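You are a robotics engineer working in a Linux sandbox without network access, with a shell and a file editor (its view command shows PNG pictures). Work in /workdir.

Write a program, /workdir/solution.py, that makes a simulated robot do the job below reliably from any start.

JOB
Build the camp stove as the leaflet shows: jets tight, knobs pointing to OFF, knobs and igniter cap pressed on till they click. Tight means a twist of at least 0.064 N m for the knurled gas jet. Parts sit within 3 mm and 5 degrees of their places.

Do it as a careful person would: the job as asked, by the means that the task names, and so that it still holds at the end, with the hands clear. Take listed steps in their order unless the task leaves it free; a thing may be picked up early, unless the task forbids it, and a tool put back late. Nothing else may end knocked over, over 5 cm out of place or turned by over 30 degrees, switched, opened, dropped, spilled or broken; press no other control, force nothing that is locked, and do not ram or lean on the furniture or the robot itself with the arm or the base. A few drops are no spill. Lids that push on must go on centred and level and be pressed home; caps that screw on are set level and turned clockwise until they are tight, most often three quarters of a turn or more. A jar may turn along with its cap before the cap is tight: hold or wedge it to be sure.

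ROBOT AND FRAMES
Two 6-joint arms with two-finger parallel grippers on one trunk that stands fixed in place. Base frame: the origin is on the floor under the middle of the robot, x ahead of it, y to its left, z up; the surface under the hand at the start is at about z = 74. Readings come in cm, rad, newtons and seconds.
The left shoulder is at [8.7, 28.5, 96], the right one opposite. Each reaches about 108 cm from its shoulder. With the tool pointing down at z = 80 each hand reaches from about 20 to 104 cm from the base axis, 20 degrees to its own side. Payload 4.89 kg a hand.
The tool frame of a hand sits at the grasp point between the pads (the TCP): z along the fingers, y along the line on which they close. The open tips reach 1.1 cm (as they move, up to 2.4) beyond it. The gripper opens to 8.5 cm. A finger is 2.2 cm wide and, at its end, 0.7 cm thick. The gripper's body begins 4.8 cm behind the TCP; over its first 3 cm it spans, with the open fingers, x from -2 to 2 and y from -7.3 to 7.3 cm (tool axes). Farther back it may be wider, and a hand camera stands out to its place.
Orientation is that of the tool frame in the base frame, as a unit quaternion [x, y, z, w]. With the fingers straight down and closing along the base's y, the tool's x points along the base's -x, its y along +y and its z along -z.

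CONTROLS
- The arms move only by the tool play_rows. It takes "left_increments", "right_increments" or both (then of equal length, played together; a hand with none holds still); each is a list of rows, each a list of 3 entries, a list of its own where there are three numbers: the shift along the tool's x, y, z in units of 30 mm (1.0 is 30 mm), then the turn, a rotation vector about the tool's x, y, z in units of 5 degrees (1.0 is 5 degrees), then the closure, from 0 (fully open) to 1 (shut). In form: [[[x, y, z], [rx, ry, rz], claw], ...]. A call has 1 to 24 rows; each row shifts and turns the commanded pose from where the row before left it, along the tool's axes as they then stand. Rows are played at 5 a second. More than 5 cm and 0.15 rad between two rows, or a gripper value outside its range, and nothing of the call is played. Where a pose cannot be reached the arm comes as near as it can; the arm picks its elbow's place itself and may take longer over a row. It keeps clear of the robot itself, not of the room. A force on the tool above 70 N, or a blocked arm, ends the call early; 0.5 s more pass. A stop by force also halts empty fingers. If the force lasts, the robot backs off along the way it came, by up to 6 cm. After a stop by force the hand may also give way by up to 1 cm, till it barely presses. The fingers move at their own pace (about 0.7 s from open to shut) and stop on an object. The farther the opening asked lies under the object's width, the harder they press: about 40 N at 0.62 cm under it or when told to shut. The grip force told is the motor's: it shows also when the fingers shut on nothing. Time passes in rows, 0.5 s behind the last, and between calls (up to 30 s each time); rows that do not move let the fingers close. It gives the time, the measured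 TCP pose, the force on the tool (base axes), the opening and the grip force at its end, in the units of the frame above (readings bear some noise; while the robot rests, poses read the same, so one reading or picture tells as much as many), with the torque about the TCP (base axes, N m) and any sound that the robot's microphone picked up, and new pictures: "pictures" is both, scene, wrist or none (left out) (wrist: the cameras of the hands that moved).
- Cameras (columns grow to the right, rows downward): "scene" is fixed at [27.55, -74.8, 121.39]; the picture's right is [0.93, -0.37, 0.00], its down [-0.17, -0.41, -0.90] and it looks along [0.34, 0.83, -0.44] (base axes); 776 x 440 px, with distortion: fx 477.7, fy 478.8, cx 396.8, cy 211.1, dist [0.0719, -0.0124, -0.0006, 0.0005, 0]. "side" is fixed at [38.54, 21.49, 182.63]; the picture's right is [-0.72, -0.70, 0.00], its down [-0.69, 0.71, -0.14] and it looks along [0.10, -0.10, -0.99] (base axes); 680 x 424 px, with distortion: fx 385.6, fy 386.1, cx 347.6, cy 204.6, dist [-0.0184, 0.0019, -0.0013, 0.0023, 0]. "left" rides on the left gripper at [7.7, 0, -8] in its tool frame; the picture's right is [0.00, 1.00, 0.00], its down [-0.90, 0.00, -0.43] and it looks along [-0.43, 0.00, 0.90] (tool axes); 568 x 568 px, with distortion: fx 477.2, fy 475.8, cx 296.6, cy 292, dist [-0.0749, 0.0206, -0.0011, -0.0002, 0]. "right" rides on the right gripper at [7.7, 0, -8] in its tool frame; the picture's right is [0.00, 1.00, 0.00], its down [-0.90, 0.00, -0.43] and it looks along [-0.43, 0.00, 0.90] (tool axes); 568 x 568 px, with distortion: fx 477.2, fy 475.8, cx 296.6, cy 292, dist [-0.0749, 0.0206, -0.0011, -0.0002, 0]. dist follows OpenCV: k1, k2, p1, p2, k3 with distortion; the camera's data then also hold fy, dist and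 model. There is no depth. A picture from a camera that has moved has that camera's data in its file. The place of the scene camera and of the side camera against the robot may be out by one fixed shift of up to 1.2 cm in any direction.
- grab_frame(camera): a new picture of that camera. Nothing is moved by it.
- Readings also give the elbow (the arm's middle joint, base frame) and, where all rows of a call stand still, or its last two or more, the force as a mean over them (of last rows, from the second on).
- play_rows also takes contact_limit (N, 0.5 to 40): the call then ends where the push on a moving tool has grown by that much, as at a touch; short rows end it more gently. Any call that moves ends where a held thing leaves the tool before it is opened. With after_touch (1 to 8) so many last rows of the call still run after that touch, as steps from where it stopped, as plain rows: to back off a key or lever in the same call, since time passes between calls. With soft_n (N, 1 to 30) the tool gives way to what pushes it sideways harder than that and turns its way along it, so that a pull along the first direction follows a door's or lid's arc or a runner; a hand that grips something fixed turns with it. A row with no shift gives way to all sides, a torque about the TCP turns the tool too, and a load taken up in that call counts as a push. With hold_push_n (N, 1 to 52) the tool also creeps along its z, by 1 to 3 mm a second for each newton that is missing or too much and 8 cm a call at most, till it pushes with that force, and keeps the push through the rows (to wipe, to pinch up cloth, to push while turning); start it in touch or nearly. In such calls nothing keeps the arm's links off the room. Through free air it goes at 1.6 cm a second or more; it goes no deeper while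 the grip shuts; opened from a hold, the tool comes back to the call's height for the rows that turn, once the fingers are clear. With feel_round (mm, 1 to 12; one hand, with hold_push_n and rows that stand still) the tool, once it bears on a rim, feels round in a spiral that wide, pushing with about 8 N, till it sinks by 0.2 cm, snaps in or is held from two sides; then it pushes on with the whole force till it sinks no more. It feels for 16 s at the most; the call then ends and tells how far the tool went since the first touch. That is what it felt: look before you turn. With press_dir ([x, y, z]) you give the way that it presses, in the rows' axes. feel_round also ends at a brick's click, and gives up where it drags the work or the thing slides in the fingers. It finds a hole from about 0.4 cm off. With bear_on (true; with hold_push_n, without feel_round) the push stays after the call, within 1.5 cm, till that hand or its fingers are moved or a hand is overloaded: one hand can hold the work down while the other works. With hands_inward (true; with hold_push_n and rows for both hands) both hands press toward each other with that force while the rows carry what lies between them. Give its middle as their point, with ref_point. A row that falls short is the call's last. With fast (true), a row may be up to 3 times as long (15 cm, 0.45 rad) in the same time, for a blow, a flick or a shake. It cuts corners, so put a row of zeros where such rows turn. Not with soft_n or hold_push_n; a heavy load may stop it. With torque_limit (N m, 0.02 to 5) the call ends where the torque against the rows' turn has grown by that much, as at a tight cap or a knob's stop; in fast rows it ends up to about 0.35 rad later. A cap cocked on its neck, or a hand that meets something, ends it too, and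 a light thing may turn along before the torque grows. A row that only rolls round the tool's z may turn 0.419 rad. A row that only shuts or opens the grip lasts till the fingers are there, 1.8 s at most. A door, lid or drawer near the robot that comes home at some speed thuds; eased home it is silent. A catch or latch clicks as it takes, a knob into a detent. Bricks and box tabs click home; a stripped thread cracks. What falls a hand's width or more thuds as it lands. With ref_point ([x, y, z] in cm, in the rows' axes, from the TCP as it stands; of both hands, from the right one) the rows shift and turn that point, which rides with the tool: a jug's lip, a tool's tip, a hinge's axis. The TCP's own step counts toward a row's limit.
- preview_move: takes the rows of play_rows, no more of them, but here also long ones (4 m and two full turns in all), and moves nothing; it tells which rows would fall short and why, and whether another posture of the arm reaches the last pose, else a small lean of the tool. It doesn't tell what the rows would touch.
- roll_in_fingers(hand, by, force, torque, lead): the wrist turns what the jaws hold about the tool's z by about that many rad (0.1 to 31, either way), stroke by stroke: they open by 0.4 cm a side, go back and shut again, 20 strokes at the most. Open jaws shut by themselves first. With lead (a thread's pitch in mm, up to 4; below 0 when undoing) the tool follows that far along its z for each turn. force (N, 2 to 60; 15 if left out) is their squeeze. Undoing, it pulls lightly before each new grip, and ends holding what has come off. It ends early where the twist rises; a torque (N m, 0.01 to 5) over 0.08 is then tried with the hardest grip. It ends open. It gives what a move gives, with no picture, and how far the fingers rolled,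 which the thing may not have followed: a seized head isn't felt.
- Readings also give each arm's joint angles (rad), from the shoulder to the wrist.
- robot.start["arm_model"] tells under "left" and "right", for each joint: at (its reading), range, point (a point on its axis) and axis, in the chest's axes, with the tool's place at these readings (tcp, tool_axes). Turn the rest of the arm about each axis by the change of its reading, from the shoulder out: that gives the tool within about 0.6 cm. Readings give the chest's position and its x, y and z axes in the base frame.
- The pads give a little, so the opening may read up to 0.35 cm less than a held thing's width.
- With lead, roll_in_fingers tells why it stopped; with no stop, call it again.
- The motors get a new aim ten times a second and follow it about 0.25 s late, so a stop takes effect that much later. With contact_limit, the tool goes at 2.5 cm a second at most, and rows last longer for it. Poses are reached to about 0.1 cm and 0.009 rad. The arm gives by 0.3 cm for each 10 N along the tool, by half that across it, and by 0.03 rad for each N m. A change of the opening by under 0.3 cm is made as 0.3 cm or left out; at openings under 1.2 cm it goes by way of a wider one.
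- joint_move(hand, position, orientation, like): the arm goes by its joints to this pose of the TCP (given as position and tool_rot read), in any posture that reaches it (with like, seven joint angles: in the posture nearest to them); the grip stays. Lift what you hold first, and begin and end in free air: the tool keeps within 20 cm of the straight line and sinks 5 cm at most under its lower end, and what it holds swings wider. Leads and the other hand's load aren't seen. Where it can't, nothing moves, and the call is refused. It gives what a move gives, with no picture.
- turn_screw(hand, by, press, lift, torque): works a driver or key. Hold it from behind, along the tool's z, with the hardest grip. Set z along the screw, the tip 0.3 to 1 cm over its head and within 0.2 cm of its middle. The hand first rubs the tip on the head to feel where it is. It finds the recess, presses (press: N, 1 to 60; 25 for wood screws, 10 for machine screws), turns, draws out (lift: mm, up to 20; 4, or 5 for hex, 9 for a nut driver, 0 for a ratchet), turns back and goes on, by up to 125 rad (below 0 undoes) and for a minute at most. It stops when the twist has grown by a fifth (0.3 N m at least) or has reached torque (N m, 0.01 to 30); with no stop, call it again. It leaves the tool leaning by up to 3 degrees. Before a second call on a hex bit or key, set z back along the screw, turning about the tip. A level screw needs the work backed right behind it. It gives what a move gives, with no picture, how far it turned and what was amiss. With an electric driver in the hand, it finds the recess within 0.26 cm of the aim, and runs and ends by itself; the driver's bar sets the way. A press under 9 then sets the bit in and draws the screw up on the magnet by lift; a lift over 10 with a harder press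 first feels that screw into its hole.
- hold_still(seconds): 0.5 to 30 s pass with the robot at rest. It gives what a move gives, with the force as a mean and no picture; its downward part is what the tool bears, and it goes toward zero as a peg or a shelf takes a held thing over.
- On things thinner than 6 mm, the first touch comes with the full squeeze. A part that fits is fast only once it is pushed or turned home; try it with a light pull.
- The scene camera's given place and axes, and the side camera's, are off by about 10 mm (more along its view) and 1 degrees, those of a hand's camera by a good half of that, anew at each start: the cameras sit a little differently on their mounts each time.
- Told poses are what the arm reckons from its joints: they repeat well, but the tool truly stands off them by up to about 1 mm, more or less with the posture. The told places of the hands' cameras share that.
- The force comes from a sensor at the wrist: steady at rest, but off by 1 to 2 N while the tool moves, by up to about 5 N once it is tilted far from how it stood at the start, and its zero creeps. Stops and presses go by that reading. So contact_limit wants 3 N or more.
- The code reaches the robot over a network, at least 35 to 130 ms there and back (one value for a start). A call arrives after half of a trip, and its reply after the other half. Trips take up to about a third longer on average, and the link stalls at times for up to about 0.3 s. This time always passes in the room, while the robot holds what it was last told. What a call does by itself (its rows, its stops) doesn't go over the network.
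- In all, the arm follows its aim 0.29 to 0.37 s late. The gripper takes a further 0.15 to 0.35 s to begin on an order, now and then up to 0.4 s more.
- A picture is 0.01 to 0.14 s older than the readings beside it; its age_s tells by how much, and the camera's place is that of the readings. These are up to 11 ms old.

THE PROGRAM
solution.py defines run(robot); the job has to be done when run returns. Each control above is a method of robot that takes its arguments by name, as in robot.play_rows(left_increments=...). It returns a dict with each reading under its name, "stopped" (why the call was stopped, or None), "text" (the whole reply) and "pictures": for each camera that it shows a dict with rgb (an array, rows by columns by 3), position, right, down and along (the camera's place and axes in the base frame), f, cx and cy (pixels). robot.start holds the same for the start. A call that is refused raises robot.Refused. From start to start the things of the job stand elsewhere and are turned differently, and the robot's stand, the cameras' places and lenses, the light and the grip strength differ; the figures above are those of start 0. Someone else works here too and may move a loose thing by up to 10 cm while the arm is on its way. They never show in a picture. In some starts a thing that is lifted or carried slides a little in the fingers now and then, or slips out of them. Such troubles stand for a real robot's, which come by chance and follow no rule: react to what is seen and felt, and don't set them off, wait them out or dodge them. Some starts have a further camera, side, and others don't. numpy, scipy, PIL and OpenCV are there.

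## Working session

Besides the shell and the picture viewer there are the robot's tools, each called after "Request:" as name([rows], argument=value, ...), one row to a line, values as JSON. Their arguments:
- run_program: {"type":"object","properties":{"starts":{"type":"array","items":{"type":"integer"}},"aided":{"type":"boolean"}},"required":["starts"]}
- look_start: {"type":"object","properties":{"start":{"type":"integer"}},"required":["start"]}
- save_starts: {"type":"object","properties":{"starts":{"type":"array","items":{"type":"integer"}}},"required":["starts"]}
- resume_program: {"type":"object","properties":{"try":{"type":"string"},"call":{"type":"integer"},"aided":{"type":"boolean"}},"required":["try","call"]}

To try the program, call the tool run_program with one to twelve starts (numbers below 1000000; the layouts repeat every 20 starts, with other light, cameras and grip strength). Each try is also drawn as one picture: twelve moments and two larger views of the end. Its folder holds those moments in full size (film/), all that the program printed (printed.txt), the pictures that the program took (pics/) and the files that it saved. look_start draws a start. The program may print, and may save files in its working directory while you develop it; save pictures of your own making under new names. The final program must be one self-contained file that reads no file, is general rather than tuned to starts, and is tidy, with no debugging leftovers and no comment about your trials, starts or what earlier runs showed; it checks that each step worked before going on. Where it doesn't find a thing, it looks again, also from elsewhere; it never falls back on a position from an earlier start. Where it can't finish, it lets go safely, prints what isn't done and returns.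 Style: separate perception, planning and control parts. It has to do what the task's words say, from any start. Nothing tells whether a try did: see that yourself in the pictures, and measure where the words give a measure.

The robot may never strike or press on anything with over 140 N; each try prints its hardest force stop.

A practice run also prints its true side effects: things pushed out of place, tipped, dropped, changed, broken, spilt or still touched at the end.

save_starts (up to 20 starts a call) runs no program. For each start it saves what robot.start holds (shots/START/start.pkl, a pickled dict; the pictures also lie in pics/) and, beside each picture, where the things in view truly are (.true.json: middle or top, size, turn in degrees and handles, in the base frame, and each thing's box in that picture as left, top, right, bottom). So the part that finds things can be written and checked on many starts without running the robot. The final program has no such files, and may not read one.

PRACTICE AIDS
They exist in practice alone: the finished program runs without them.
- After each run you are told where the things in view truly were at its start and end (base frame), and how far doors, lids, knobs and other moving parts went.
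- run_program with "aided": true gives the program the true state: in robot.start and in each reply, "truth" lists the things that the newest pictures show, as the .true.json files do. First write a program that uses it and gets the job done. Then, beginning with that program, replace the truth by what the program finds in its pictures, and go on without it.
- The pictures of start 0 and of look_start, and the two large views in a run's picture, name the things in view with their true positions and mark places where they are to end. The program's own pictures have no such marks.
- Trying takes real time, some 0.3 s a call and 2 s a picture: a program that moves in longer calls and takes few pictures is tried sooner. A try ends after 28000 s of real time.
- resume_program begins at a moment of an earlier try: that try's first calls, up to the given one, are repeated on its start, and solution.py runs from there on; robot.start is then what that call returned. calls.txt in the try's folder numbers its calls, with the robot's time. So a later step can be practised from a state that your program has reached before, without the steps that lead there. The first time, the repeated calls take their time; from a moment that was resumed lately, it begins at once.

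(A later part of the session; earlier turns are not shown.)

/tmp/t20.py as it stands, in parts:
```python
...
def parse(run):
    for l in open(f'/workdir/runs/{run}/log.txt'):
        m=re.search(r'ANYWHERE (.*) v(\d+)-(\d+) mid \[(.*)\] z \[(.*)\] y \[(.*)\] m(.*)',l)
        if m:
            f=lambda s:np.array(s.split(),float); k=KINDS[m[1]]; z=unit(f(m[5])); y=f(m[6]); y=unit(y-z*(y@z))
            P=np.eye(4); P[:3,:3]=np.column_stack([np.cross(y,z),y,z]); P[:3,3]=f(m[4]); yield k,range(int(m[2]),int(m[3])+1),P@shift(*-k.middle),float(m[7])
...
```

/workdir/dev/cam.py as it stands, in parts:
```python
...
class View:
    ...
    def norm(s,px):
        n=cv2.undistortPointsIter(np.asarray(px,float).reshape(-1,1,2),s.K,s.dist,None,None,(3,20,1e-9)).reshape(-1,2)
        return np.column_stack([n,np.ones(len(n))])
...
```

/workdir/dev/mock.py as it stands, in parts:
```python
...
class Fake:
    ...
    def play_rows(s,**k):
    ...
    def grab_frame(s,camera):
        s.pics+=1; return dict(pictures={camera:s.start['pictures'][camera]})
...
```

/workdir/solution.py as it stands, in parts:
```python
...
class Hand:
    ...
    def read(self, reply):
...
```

View /tmp/g1.png

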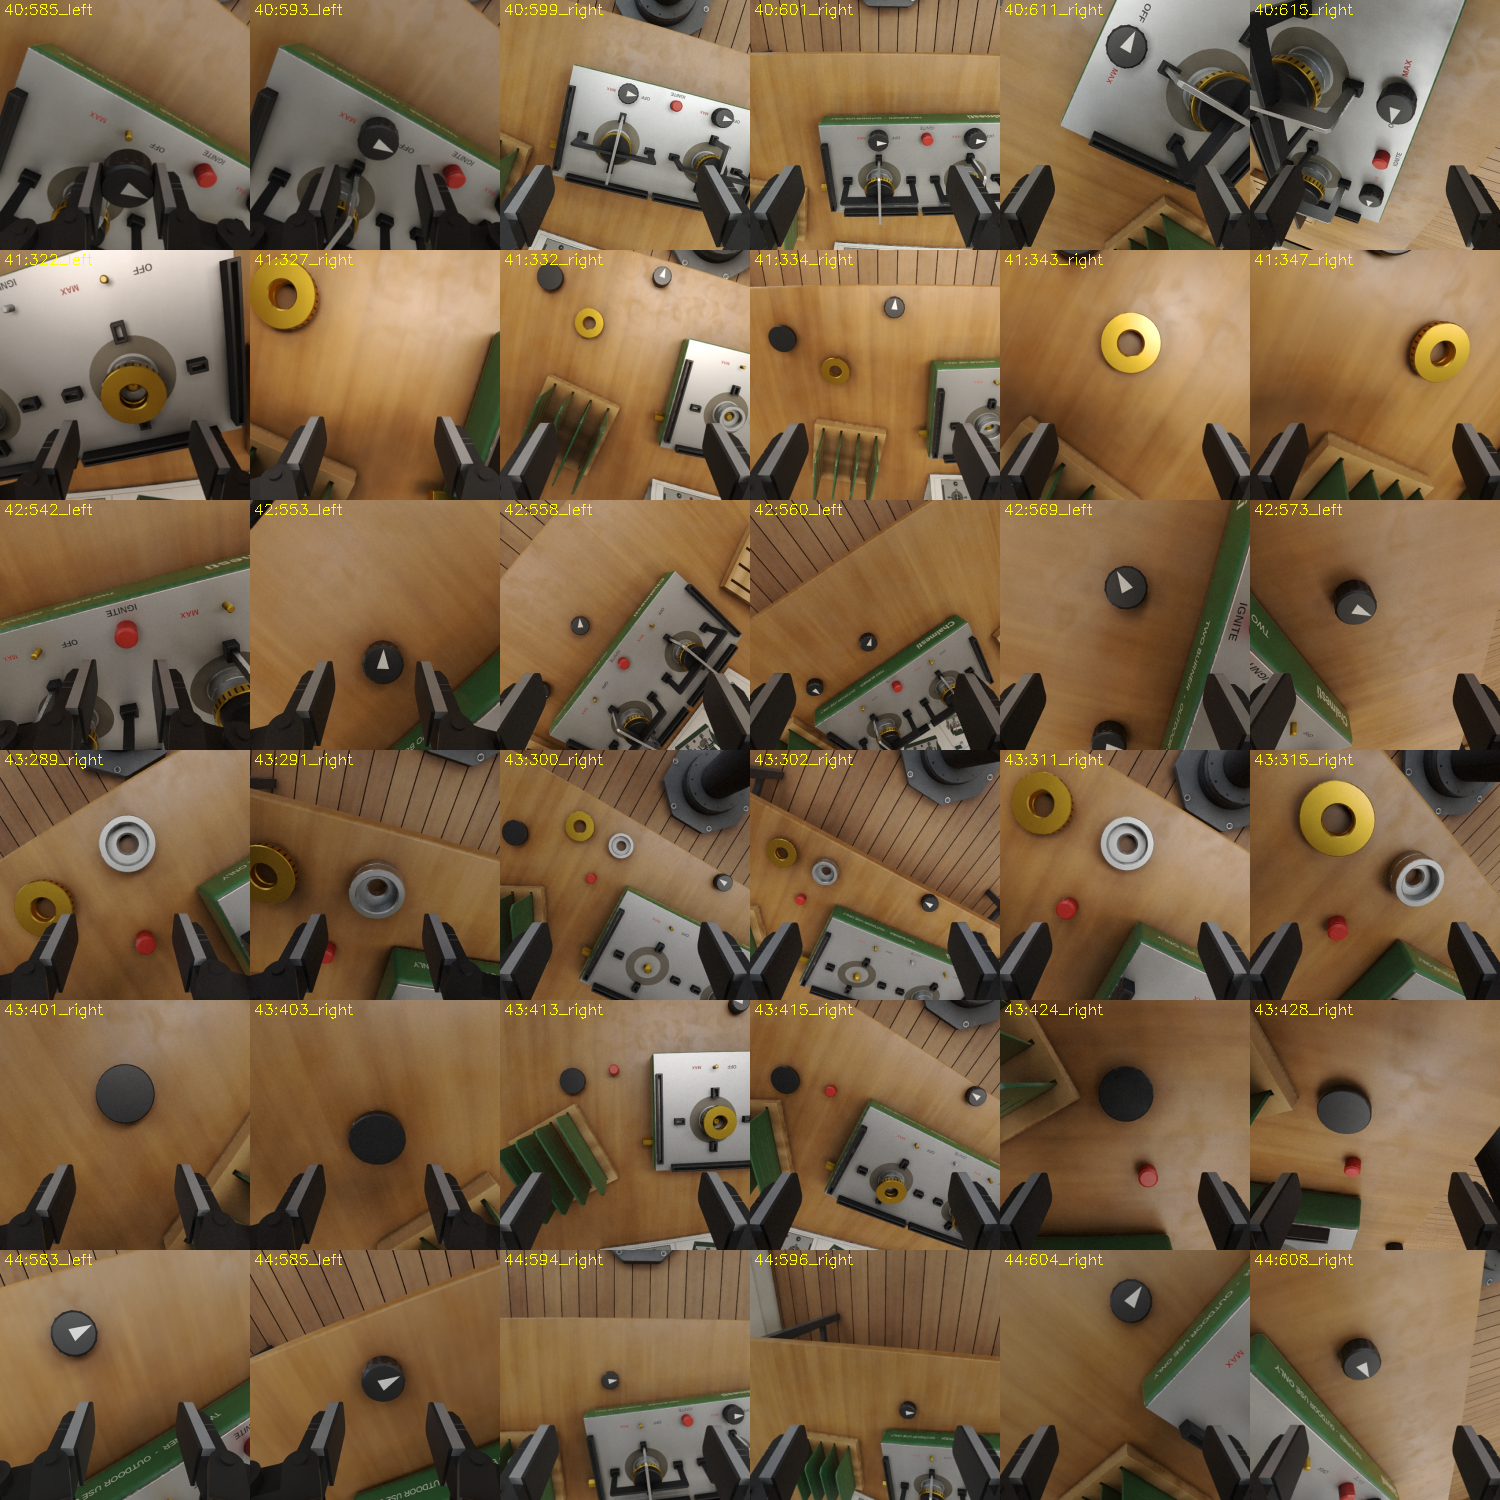

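View /tmp/g2.png

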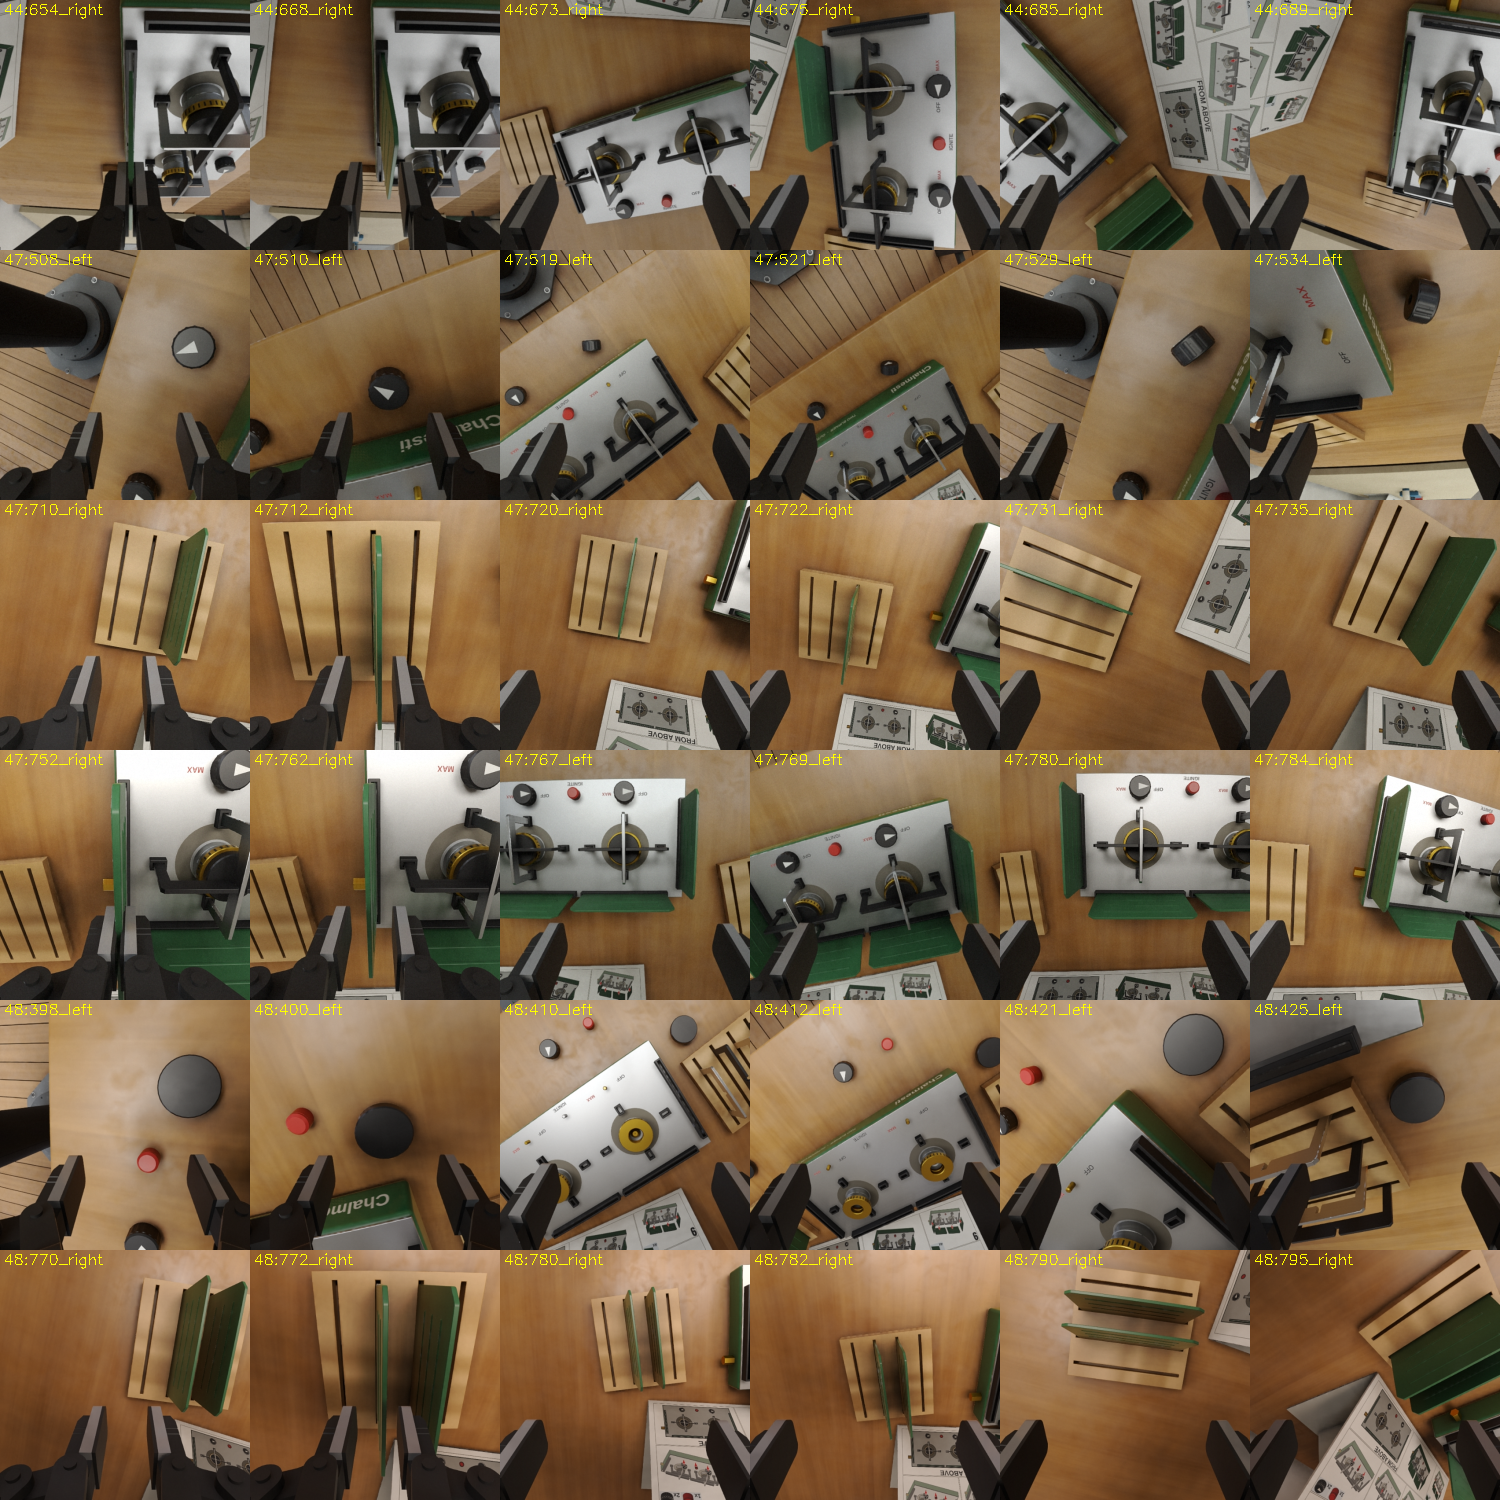

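View /tmp/g3.png

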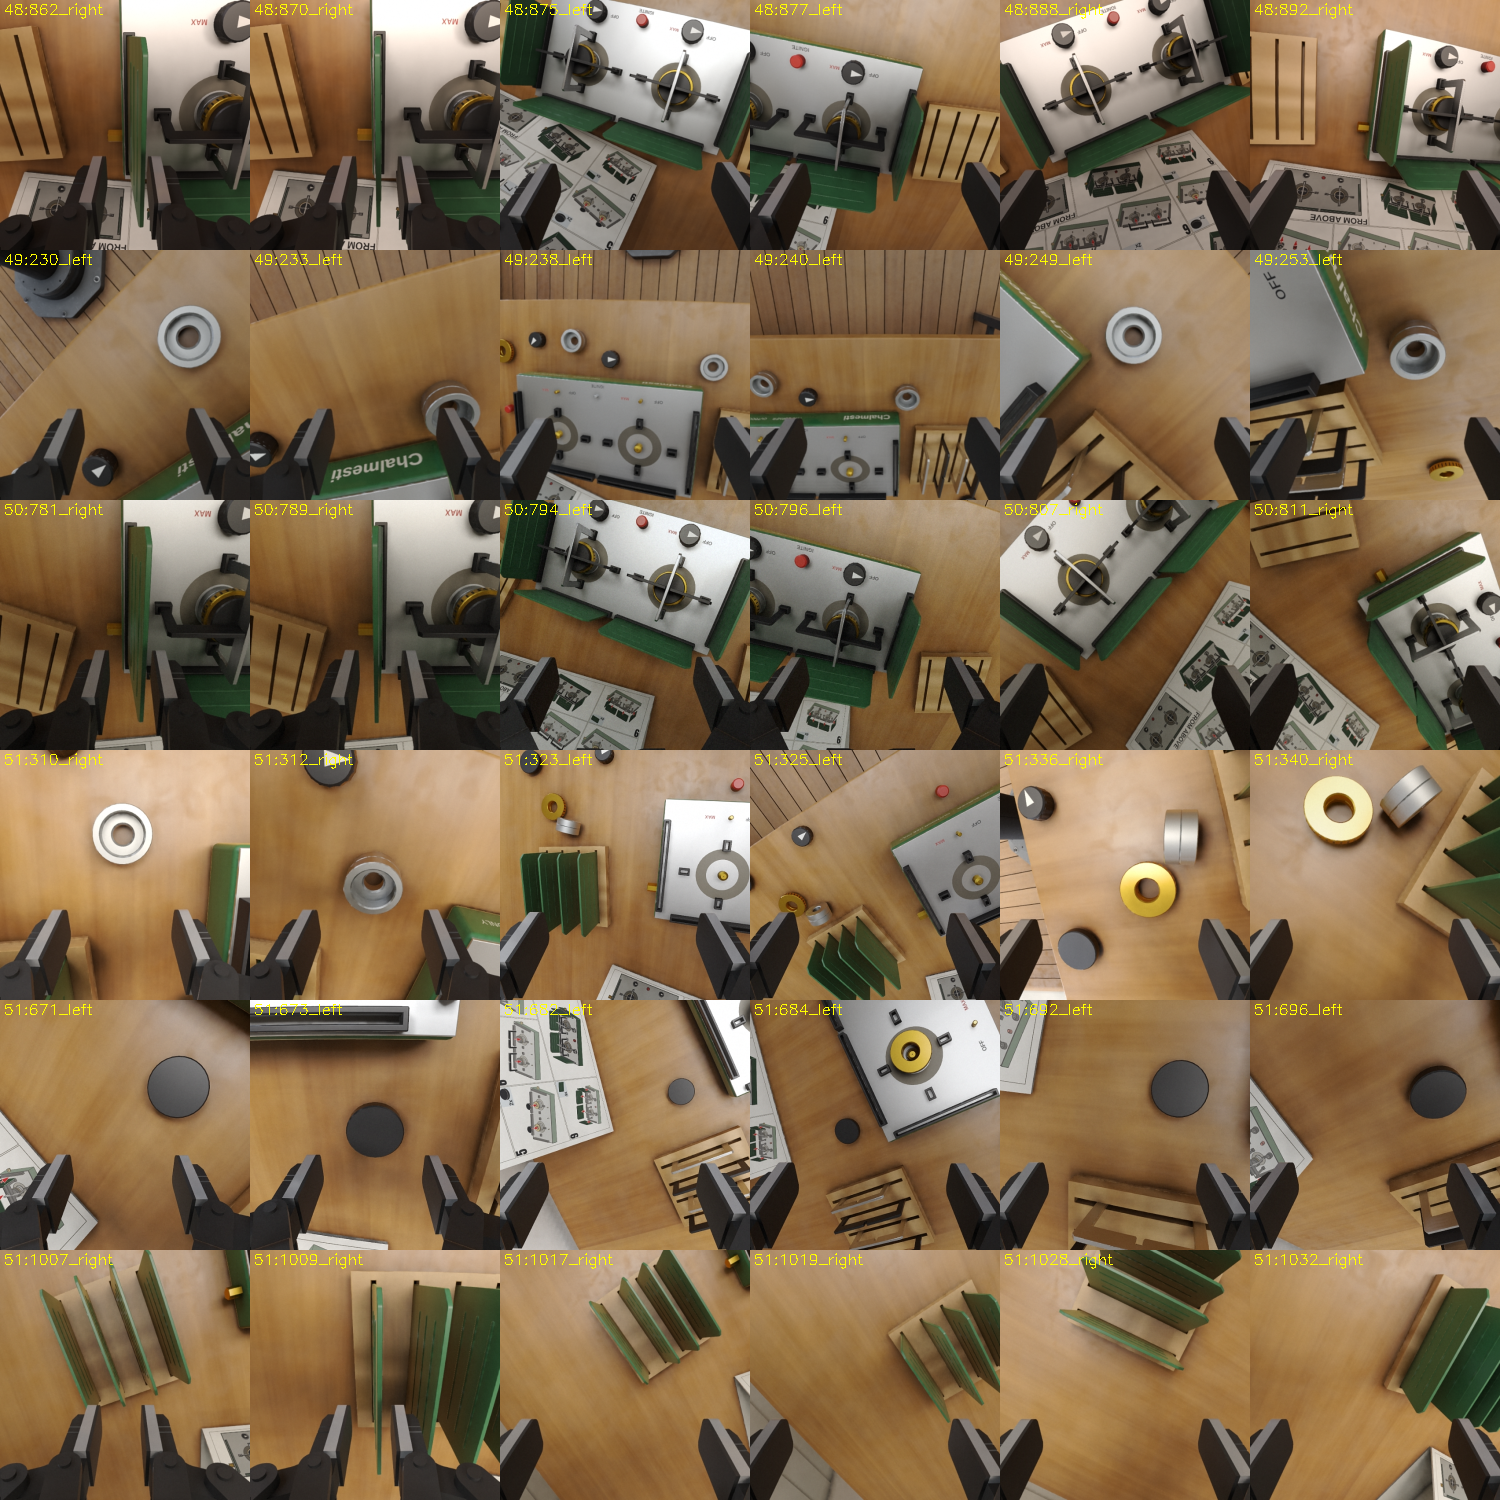

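```bash
cd /workdir; ls dev runs | head -80; tail -3 runs/020_start40/calls.txt runs/021_start47/calls.txt; ls runs/015*; tail -60 runs/015*/solution.py | head -80; cat runs/015*/printed.txt | tail -20
```

```text
dev:
__pycache__
base.py
build.sh
bursts.py
cal0.npy
cal0.py
cam.py
cases.py
ed.py
endview.py
final_020.py
flatsim.py
hook.py
judge.py
lg.sh
ll.sh
main.py
meas.py
mock.py
off.py
p1_geometry.py
p2_perception.py
p3_planning.py
p4_control.py
plancases.pkl
plancases.py
seq.py
show.py
tables.pkl
top.py
v.py
x1.py
x2.py
x3.py
x_drop.py
x_many.py

runs:
002_start0
003_start0
004_start0
005_start0
006_start0
007_start0
008_start0
009_start0
010_start0
010_start1
010_start10
010_start11
010_start2
010_start3
010_start4
010_start5
010_start6
010_start7
010_start8
010_start9
011_start0
011_start1
011_start2
011_start3
012_start3
012_start4
012_start5
012_start6
013_start10
013_start7
013_start8
013_start9
014_start12
014_start13
014_start14
014_start15
015_start13
016_start16
016_start17
016_start18
016_start19
calls.txt
film
film.png
pics
printed.txt
solution.py
import numpy as np
def run(robot):
    claw = 1 - 0.6 / 8.5
    def step(deg, n=1, **k):
        return robot.play_rows(left_increments=[[[0, 0, 0], [0, 0, deg / 5], claw]] * n, **k)
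    def yaw():
        t = robot.grab_frame(camera='scene').get('truth', [])
        t = t['things'] if isinstance(t, dict) else t
        j = [x for x in t if 'jet' in x['name']]
        return [(round(x.get('yaw', 0)), x['centre'][2]) for x in j]
    r = robot.start; print(r['left_gripper_width'], r['left_gripper_force'], r['left_moment'], yaw())
    r = step(8, 24, torque_limit=0.06); print(r['stopped'], r['left_moment'], yaw())
    for i in range(16):
        a = [step(3)] + [step(0) for _ in range(4)]
        print(i, [x['left_moment'][2] for x in a], a[-1]['left_gripper_width'], np.round(a[-1]['left_ft_force'], 0), round(a[-1]['left_joint angles'][-1] * 57.3, 1), yaw())
1.36 36.6 [0.03, -0.12, -0.01] [(63, 79.5)]
stopped in row 12 (left hand): the torque grew by the amount asked; the commanded pose is now the measured one [-0.03, -0.06, -0.07] [(-19, 79.5)]
0 [0.06, -0.02, -0.03, -0.02, -0.02] 1.39 [-0. -0.  0.] 58.9 [(-22, 79.5)]
1 [0.04, -0.01, -0.01, -0.02, -0.02] 1.39 [-1. -0.  0.] 56.0 [(-24, 79.5)]
2 [0.05, -0.01, 0.0, -0.01, 0.0] 1.39 [-1. -0. -0.] 52.9 [(-27, 79.5)]
3 [0.1, 0.03, 0.02, 0.03, 0.02] 1.39 [-0. -1.  0.] 49.7 [(-29, 79.5)]
4 [0.11, 0.04, 0.04, 0.04, 0.03] 1.39 [ 0. -1.  0.] 47.0 [(-31, 79.5)]
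5 [0.07, 0.02, 0.01, 0.02, 0.01] 1.39 [-0. -0. -0.] 44.0 [(-34, 79.5)]
6 [0.1, 0.03, 0.03, 0.03, 0.03] 1.39 [-1. -0.  0.] 40.9 [(-36, 79.5)]
7 [0.13, 0.04, 0.03, 0.04, 0.04] 1.39 [-0. -0. -0.] 37.9 [(-37, 79.5)]
8 [0.11, 0.08, 0.07, 0.08, 0.07] 1.36 [-0. -0.  0.] 34.9 [(-37, 79.5)]
9 [0.14, 0.11, 0.11, 0.11, 0.1] 1.36 [-0. -1.  0.] 31.9 [(-37, 79.5)]
10 [0.15, 0.13, 0.12, 0.11, 0.11] 1.36 [-0.  0. -0.] 29.1 [(-37, 79.5)]
11 [0.13, 0.05, 0.05, 0.06, 0.05] 1.39 [-1. -0.  0.] 26.0 [(-37, 79.5)]
12 [0.15, 0.12, 0.11, 0.12, 0.1] 1.39 [-1. -0.  0.] 23.0 [(-37, 79.5)]
13 [0.14, 0.1, 0.1, 0.09, 0.08] 1.39 [-1. -0.  0.] 20.2 [(-37, 79.5)]
14 [0.1, 0.08, 0.08, 0.07, 0.07] 1.39 [-1. -1.  0.] 17.1 [(-37, 79.5)]
15 [0.07, 0.05, 0.05, 0.05, 0.03] 1.39 [-1. -0.  0.] 14.1 [(-37, 79.5)]tail: option used in invalid context -- 3
```

```bash
cd /workdir; tail -n 2 runs/020_start40/calls.txt; tail -n 2 runs/021_start47/calls.txt; cat > dev/x_pull.py <<'E'
import numpy as np
from scipy.spatial.transform import Rotation
SPOTS = [(48.71, 11.89, 3.2), (48.9, 3.89, 1.8), (49.1, -4.11, 3.2)]
def run(robot):
    for _ in range(4):
        r = robot.hold_still(seconds=30)
    state = {'r': r}
    def go(goal, opening, stride=3.0, **k):
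        r = state['r']; R = Rotation.from_quat(r['left_tool_rot'])
        d = R.inv().apply(np.array(goal) - r['left_position']); n = max(1, int(np.ceil(np.linalg.norm(d) / stride))); c = 1 - opening / 8.5
        state['r'] = robot.play_rows(left_increments=[[(d / n / 3).tolist(), [0, 0, 0], c]] * n + [[[0, 0, 0], [0, 0, 0], c]] * 3, **k)
        return state['r']
    def truth():
        t = robot.grab_frame(camera='left').get('truth', [])
        t = t['things'] if isinstance(t, dict) else t
        return [(x['name'], x['centre'], round(x.get('yaw', 0))) for x in t if any(w in x['name'] for w in ('knob', 'cap', 'shield', 'jet'))]
    print(r['left_position'], r['left_tool_rot'])
    for x, y, w in SPOTS:
        go((x, y, 104), w + 1.6); go((x, y, 92), w + 1.6); print(truth())
        go((x, y, 81.8), w + 1.6, 0.6, contact_limit=6); p = state['r']['left_position']
        r = go(p, w - 0.8); r = go(p, w - 0.8); f0 = np.array(r['left_ft_force'])
        print('held', r['left_gripper_width'], p, f0)
        for i in range(12):
            r = go(np.array(r['left_position']) + (0, 0, 0.06), w - 0.8)
            pull = np.array(r['left_ft_force']) - f0
            print('  z %.2f pull %.1f' % (r['left_position'][2], pull[2]), r.get('heard', ''))
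            if abs(pull[2]) > 3.5:
                break
        go(p, w - 0.8); go(p, w + 1.6); go(p, w + 1.6); go((x, y, 104), w + 1.6)
    go((43, 46, 117), 8.5)
E
cp dev/x_pull.py solution.py
```

```text
750 1491.3 s grab_frame
751 1499.2 s play_rows
770 1605.7 s grab_frame
771 1613.6 s play_rows
```

Request:
resume_program(try="020_start40", call=751)

```text
start 40: the program ran to its end; ended at 1716 s after 48 calls; force stops 0; side effects: none; picture: runs/022_start40/film.png
truly, at the start (base frame, cm): stove case middle [56.3, 3.1, 77.1], turned -89.0 degrees; wind shield middle [71.6, -22.7, 79.2], turned -10.0 degrees; wind shield middle [71.0, -26.3, 79.2], turned -10.0 degrees; wind shield middle [70.3, -29.8, 79.2], turned -10.0 degrees; wind shield middle [69.7, -33.4, 79.2], turned -10.0 degrees; long pot bar middle [68.3, 41.1, 77.7], turned -5.0 degrees; short pot bar middle [68.0, 37.5, 77.7], turned -5.0 degrees; burner cup middle [58.2, 52.2, 75.2], turned 85.0 degrees; flame ring middle [51.2, 41.4, 74.7], turned -26.0 degrees; burner cover middle [41.6, 41.8, 74.7], turned 158.0 degrees; long pot bar middle [67.7, 33.9, 77.7], turned -5.0 degrees; short pot bar middle [67.4, 30.3, 77.7], turned -5.0 degrees; burner cup middle [75.0, -8.8, 75.2], turned 162.0 degrees; flame ring middle [48.0, -25.5, 74.7], turned 8.0 degrees; burner cover middle [53.1, -35.6, 74.7], turned 3.0 degrees; knurled gas jet middle [73.9, 20.9, 74.7], turned -122.0 degrees
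truly, at the end (base frame, cm): stove case middle [56.3, 3.1, 77.1], turned -89.0 degrees; wind shield middle [65.5, -3.6, 83.5], turned 91.0 degrees; wind shield middle [57.4, -12.9, 83.6], turned 1.0 degrees; wind shield middle [56.7, 21.0, 83.6], turned 1.0 degrees; wind shield middle [65.1, 12.1, 83.6], turned 91.0 degrees; long pot bar middle [57.3, 12.1, 82.0], turned -89.0 degrees; short pot bar middle [57.6, -3.9, 82.0], turned 1.0 degrees; burner cup middle [57.4, 12.1, 80.0], turned 26.0 degrees; flame ring middle [57.3, 12.0, 81.3], turned -56.0 degrees; burner cover middle [57.3, 12.0, 82.2], turned 130.0 degrees; long pot bar middle [57.7, -3.9, 82.0], turned -89.0 degrees; short pot bar middle [57.3, 12.1, 82.0], turned 1.0 degrees; burner cup middle [57.7, -3.9, 80.0], turned 178.0 degrees; flame ring middle [57.8, -3.9, 81.3], turned 24.0 degrees; burner cover middle [57.7, -3.9, 82.2], turned 49.0 degrees; knurled gas jet middle [57.3, 12.1, 79.5], turned -118.0 degrees
[43.1, 46.04, 117.03] [-0.001, 1.0, -0.001, -0.004]
[]
held 3.2 [48.73, 11.89, 81.72] [-1.6 -2.7  0.3]
  z 81.73 pull 0.6 
  z 81.73 pull -1.6 
  z 81.73 pull -4.3 
[]
held 1.75 [48.92, 3.87, 81.76] [ 0.1 -0.1  0.8]
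  z 81.77 pull -0.3 
  z 81.77 pull -3.5 
  z 81.77 pull -3.4 
  z 81.77 pull -6.7 
[]
held 3.2 [49.12, -4.11, 81.71] [ 2.8 -1.5  0.8]
  z 81.73 pull 0.1 
  z 81.73 pull 0.2 
  z 81.73 pull 0.1 
  z 81.73 pull -1.9 
  z 81.73 pull -2.5 
  z 81.73 pull -4.2
```

```bash
cd /workdir; cp dev/final_020.py solution.py; cmp solution.py runs/021_start51/solution.py && cmp solution.py runs/020_start40/solution.py && echo "identical to the tested file"; python -c "import ast;ast.parse(open('solution.py').read())" && echo parses; head -25 solution.py; echo ...; grep -nE "open\(|pickle|json|imwrite|imread|np\.load|np\.save|truth|print\(|TODO|debug|trial[s ]|start [0-9]|sleep" solution.py; echo; grep -n "#" solution.py | cut -c1-170
```

```text
identical to the tested file
parses
"""Build the camp stove as its leaflet shows.

The file has four parts: models of the things, perception (hand cameras only),
planning (reach, clearance, grasps, paths) and control (skills and the job).
Lengths are in cm, angles in degrees, forces in N, and poses are 4 x 4 matrices.
"""
import itertools
from contextlib import suppress
from dataclasses import dataclass, field, replace
from functools import cache

import cv2
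import numpy as np
from numpy.linalg import inv, norm
from scipy.ndimage import binary_dilation, gaussian_filter, gaussian_filter1d, generate_binary_structure
from scipy.optimize import least_squares
from scipy.spatial import ConvexHull
from scipy.spatial.transform import Rotation


# ======================================================================== models

X, Y, Z = np.eye(3)


...
533:    scope, trial = np.array(scope, float), Thing(thing.kind, thing.pose)
2368:        print('The stove is not finished: %s. Not fitted: %s.' % (impasse, ', '.join(missing) or 'nothing'))

21:# ======================================================================== models
138:    sunk: bool = False      # it lies in a hollow and shows only from steeply above
148:    width: float = 0.0      # between the pads when it is held
149:    tip_height: float = 0.0  # of the fingertips over its foot when it is held
150:    entry: float = 0.0      # height over its place at which it can first catch
151:    rest: float = 0.0       # height over its place when it is merely set on
152:    topple: float = 0.0     # the lean from which it still falls back onto its foot
154:    mirrors: bool = False   # only its upper faces have its colour; the others show the table
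257:# The stove's origin is in the middle of its deck, x to its right, y to its back.
273:SLOT_DEPTH, SLOT_LEAN = 1.5, 13   # a plate leans by less than that in any slot
276:TABLE = Kind('table', [box((0, 130), (-100, 100), (-20, 0))])   # its origin is on the front edge
278:# The leaflet's steps in order: each kind of part and its places on the stove.
291:JET_TORQUE = 0.064  # N m
312:# ==================================================================== perception
414:# ---- fitting a model's edges to pictures
423:    signs: np.ndarray       # as in Mark, and OUTLINE on the thing's outline
424:    share: float            # of all its edges that are in sight
620:# ---- finding things anywhere on the table
777:# ---- finding a part that may lie in any way
940:# ====================================================================== planning
1009:        self.random, self.variety = np.random.default_rng(0), 0.0   # varies the plans when a step is tried again
1149:# ---- grips and carries
1151:HOPELESS = 40.0   # the cost of leaving a part where no way on is known
1160:    ways: np.ndarray        # for each grip, the tool poses that the open fingers go through before they shut
1164:    flatness: float = 0.0   # how flat a plate has to lie for them, as the cosine of its slope
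1448:# ---- what to do next
1493:# ---- the scene
1500:        self.stove = []     # case, fittings and pins
1501:        self.fixtures = []  # leaflet and racks
1504:        self.lost = []      # parts that have to be searched for, where they were last
1505:        self.area = None    # the piece of the table that is known to bear things
1626:# ======================================================================= control
1646:        self.bias = np.zeros(3)   # added to told places, so that both arms agree on where things are
1648:        self.load = None          # the held part, posed in the tool's frame
1649:        self.grips = None         # the sort of grip that holds it
1788:        swept = np.vstack([self.shape] + [hand_shape(share * self.opening)[::3] for share in (0, 0.5)])   # nothing between the fingers
1808:    ATTEMPTS, ALL_ATTEMPTS = 20, 120   # for each part, and for the whole job
1815:        self.goal = None      # where the part in work is to go
1816:        self.trouble = None   # the last setback, until it has been made good
1817:        self.fumbles = 0      # failed grasps in a row
1831:    # ---- getting to know the table
1912:    # ---- looking again
2011:    # ---- taking a part and putting it by
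2111:    # ---- fitting it
2129:            slid = max(slid, height - entry)   # a part that has slid in the fingers touches early
2284:    # ---- the job
2312:        except (Setback, ValueError, cv2.error) as setback:   # the last two come of pictures that show too little
```

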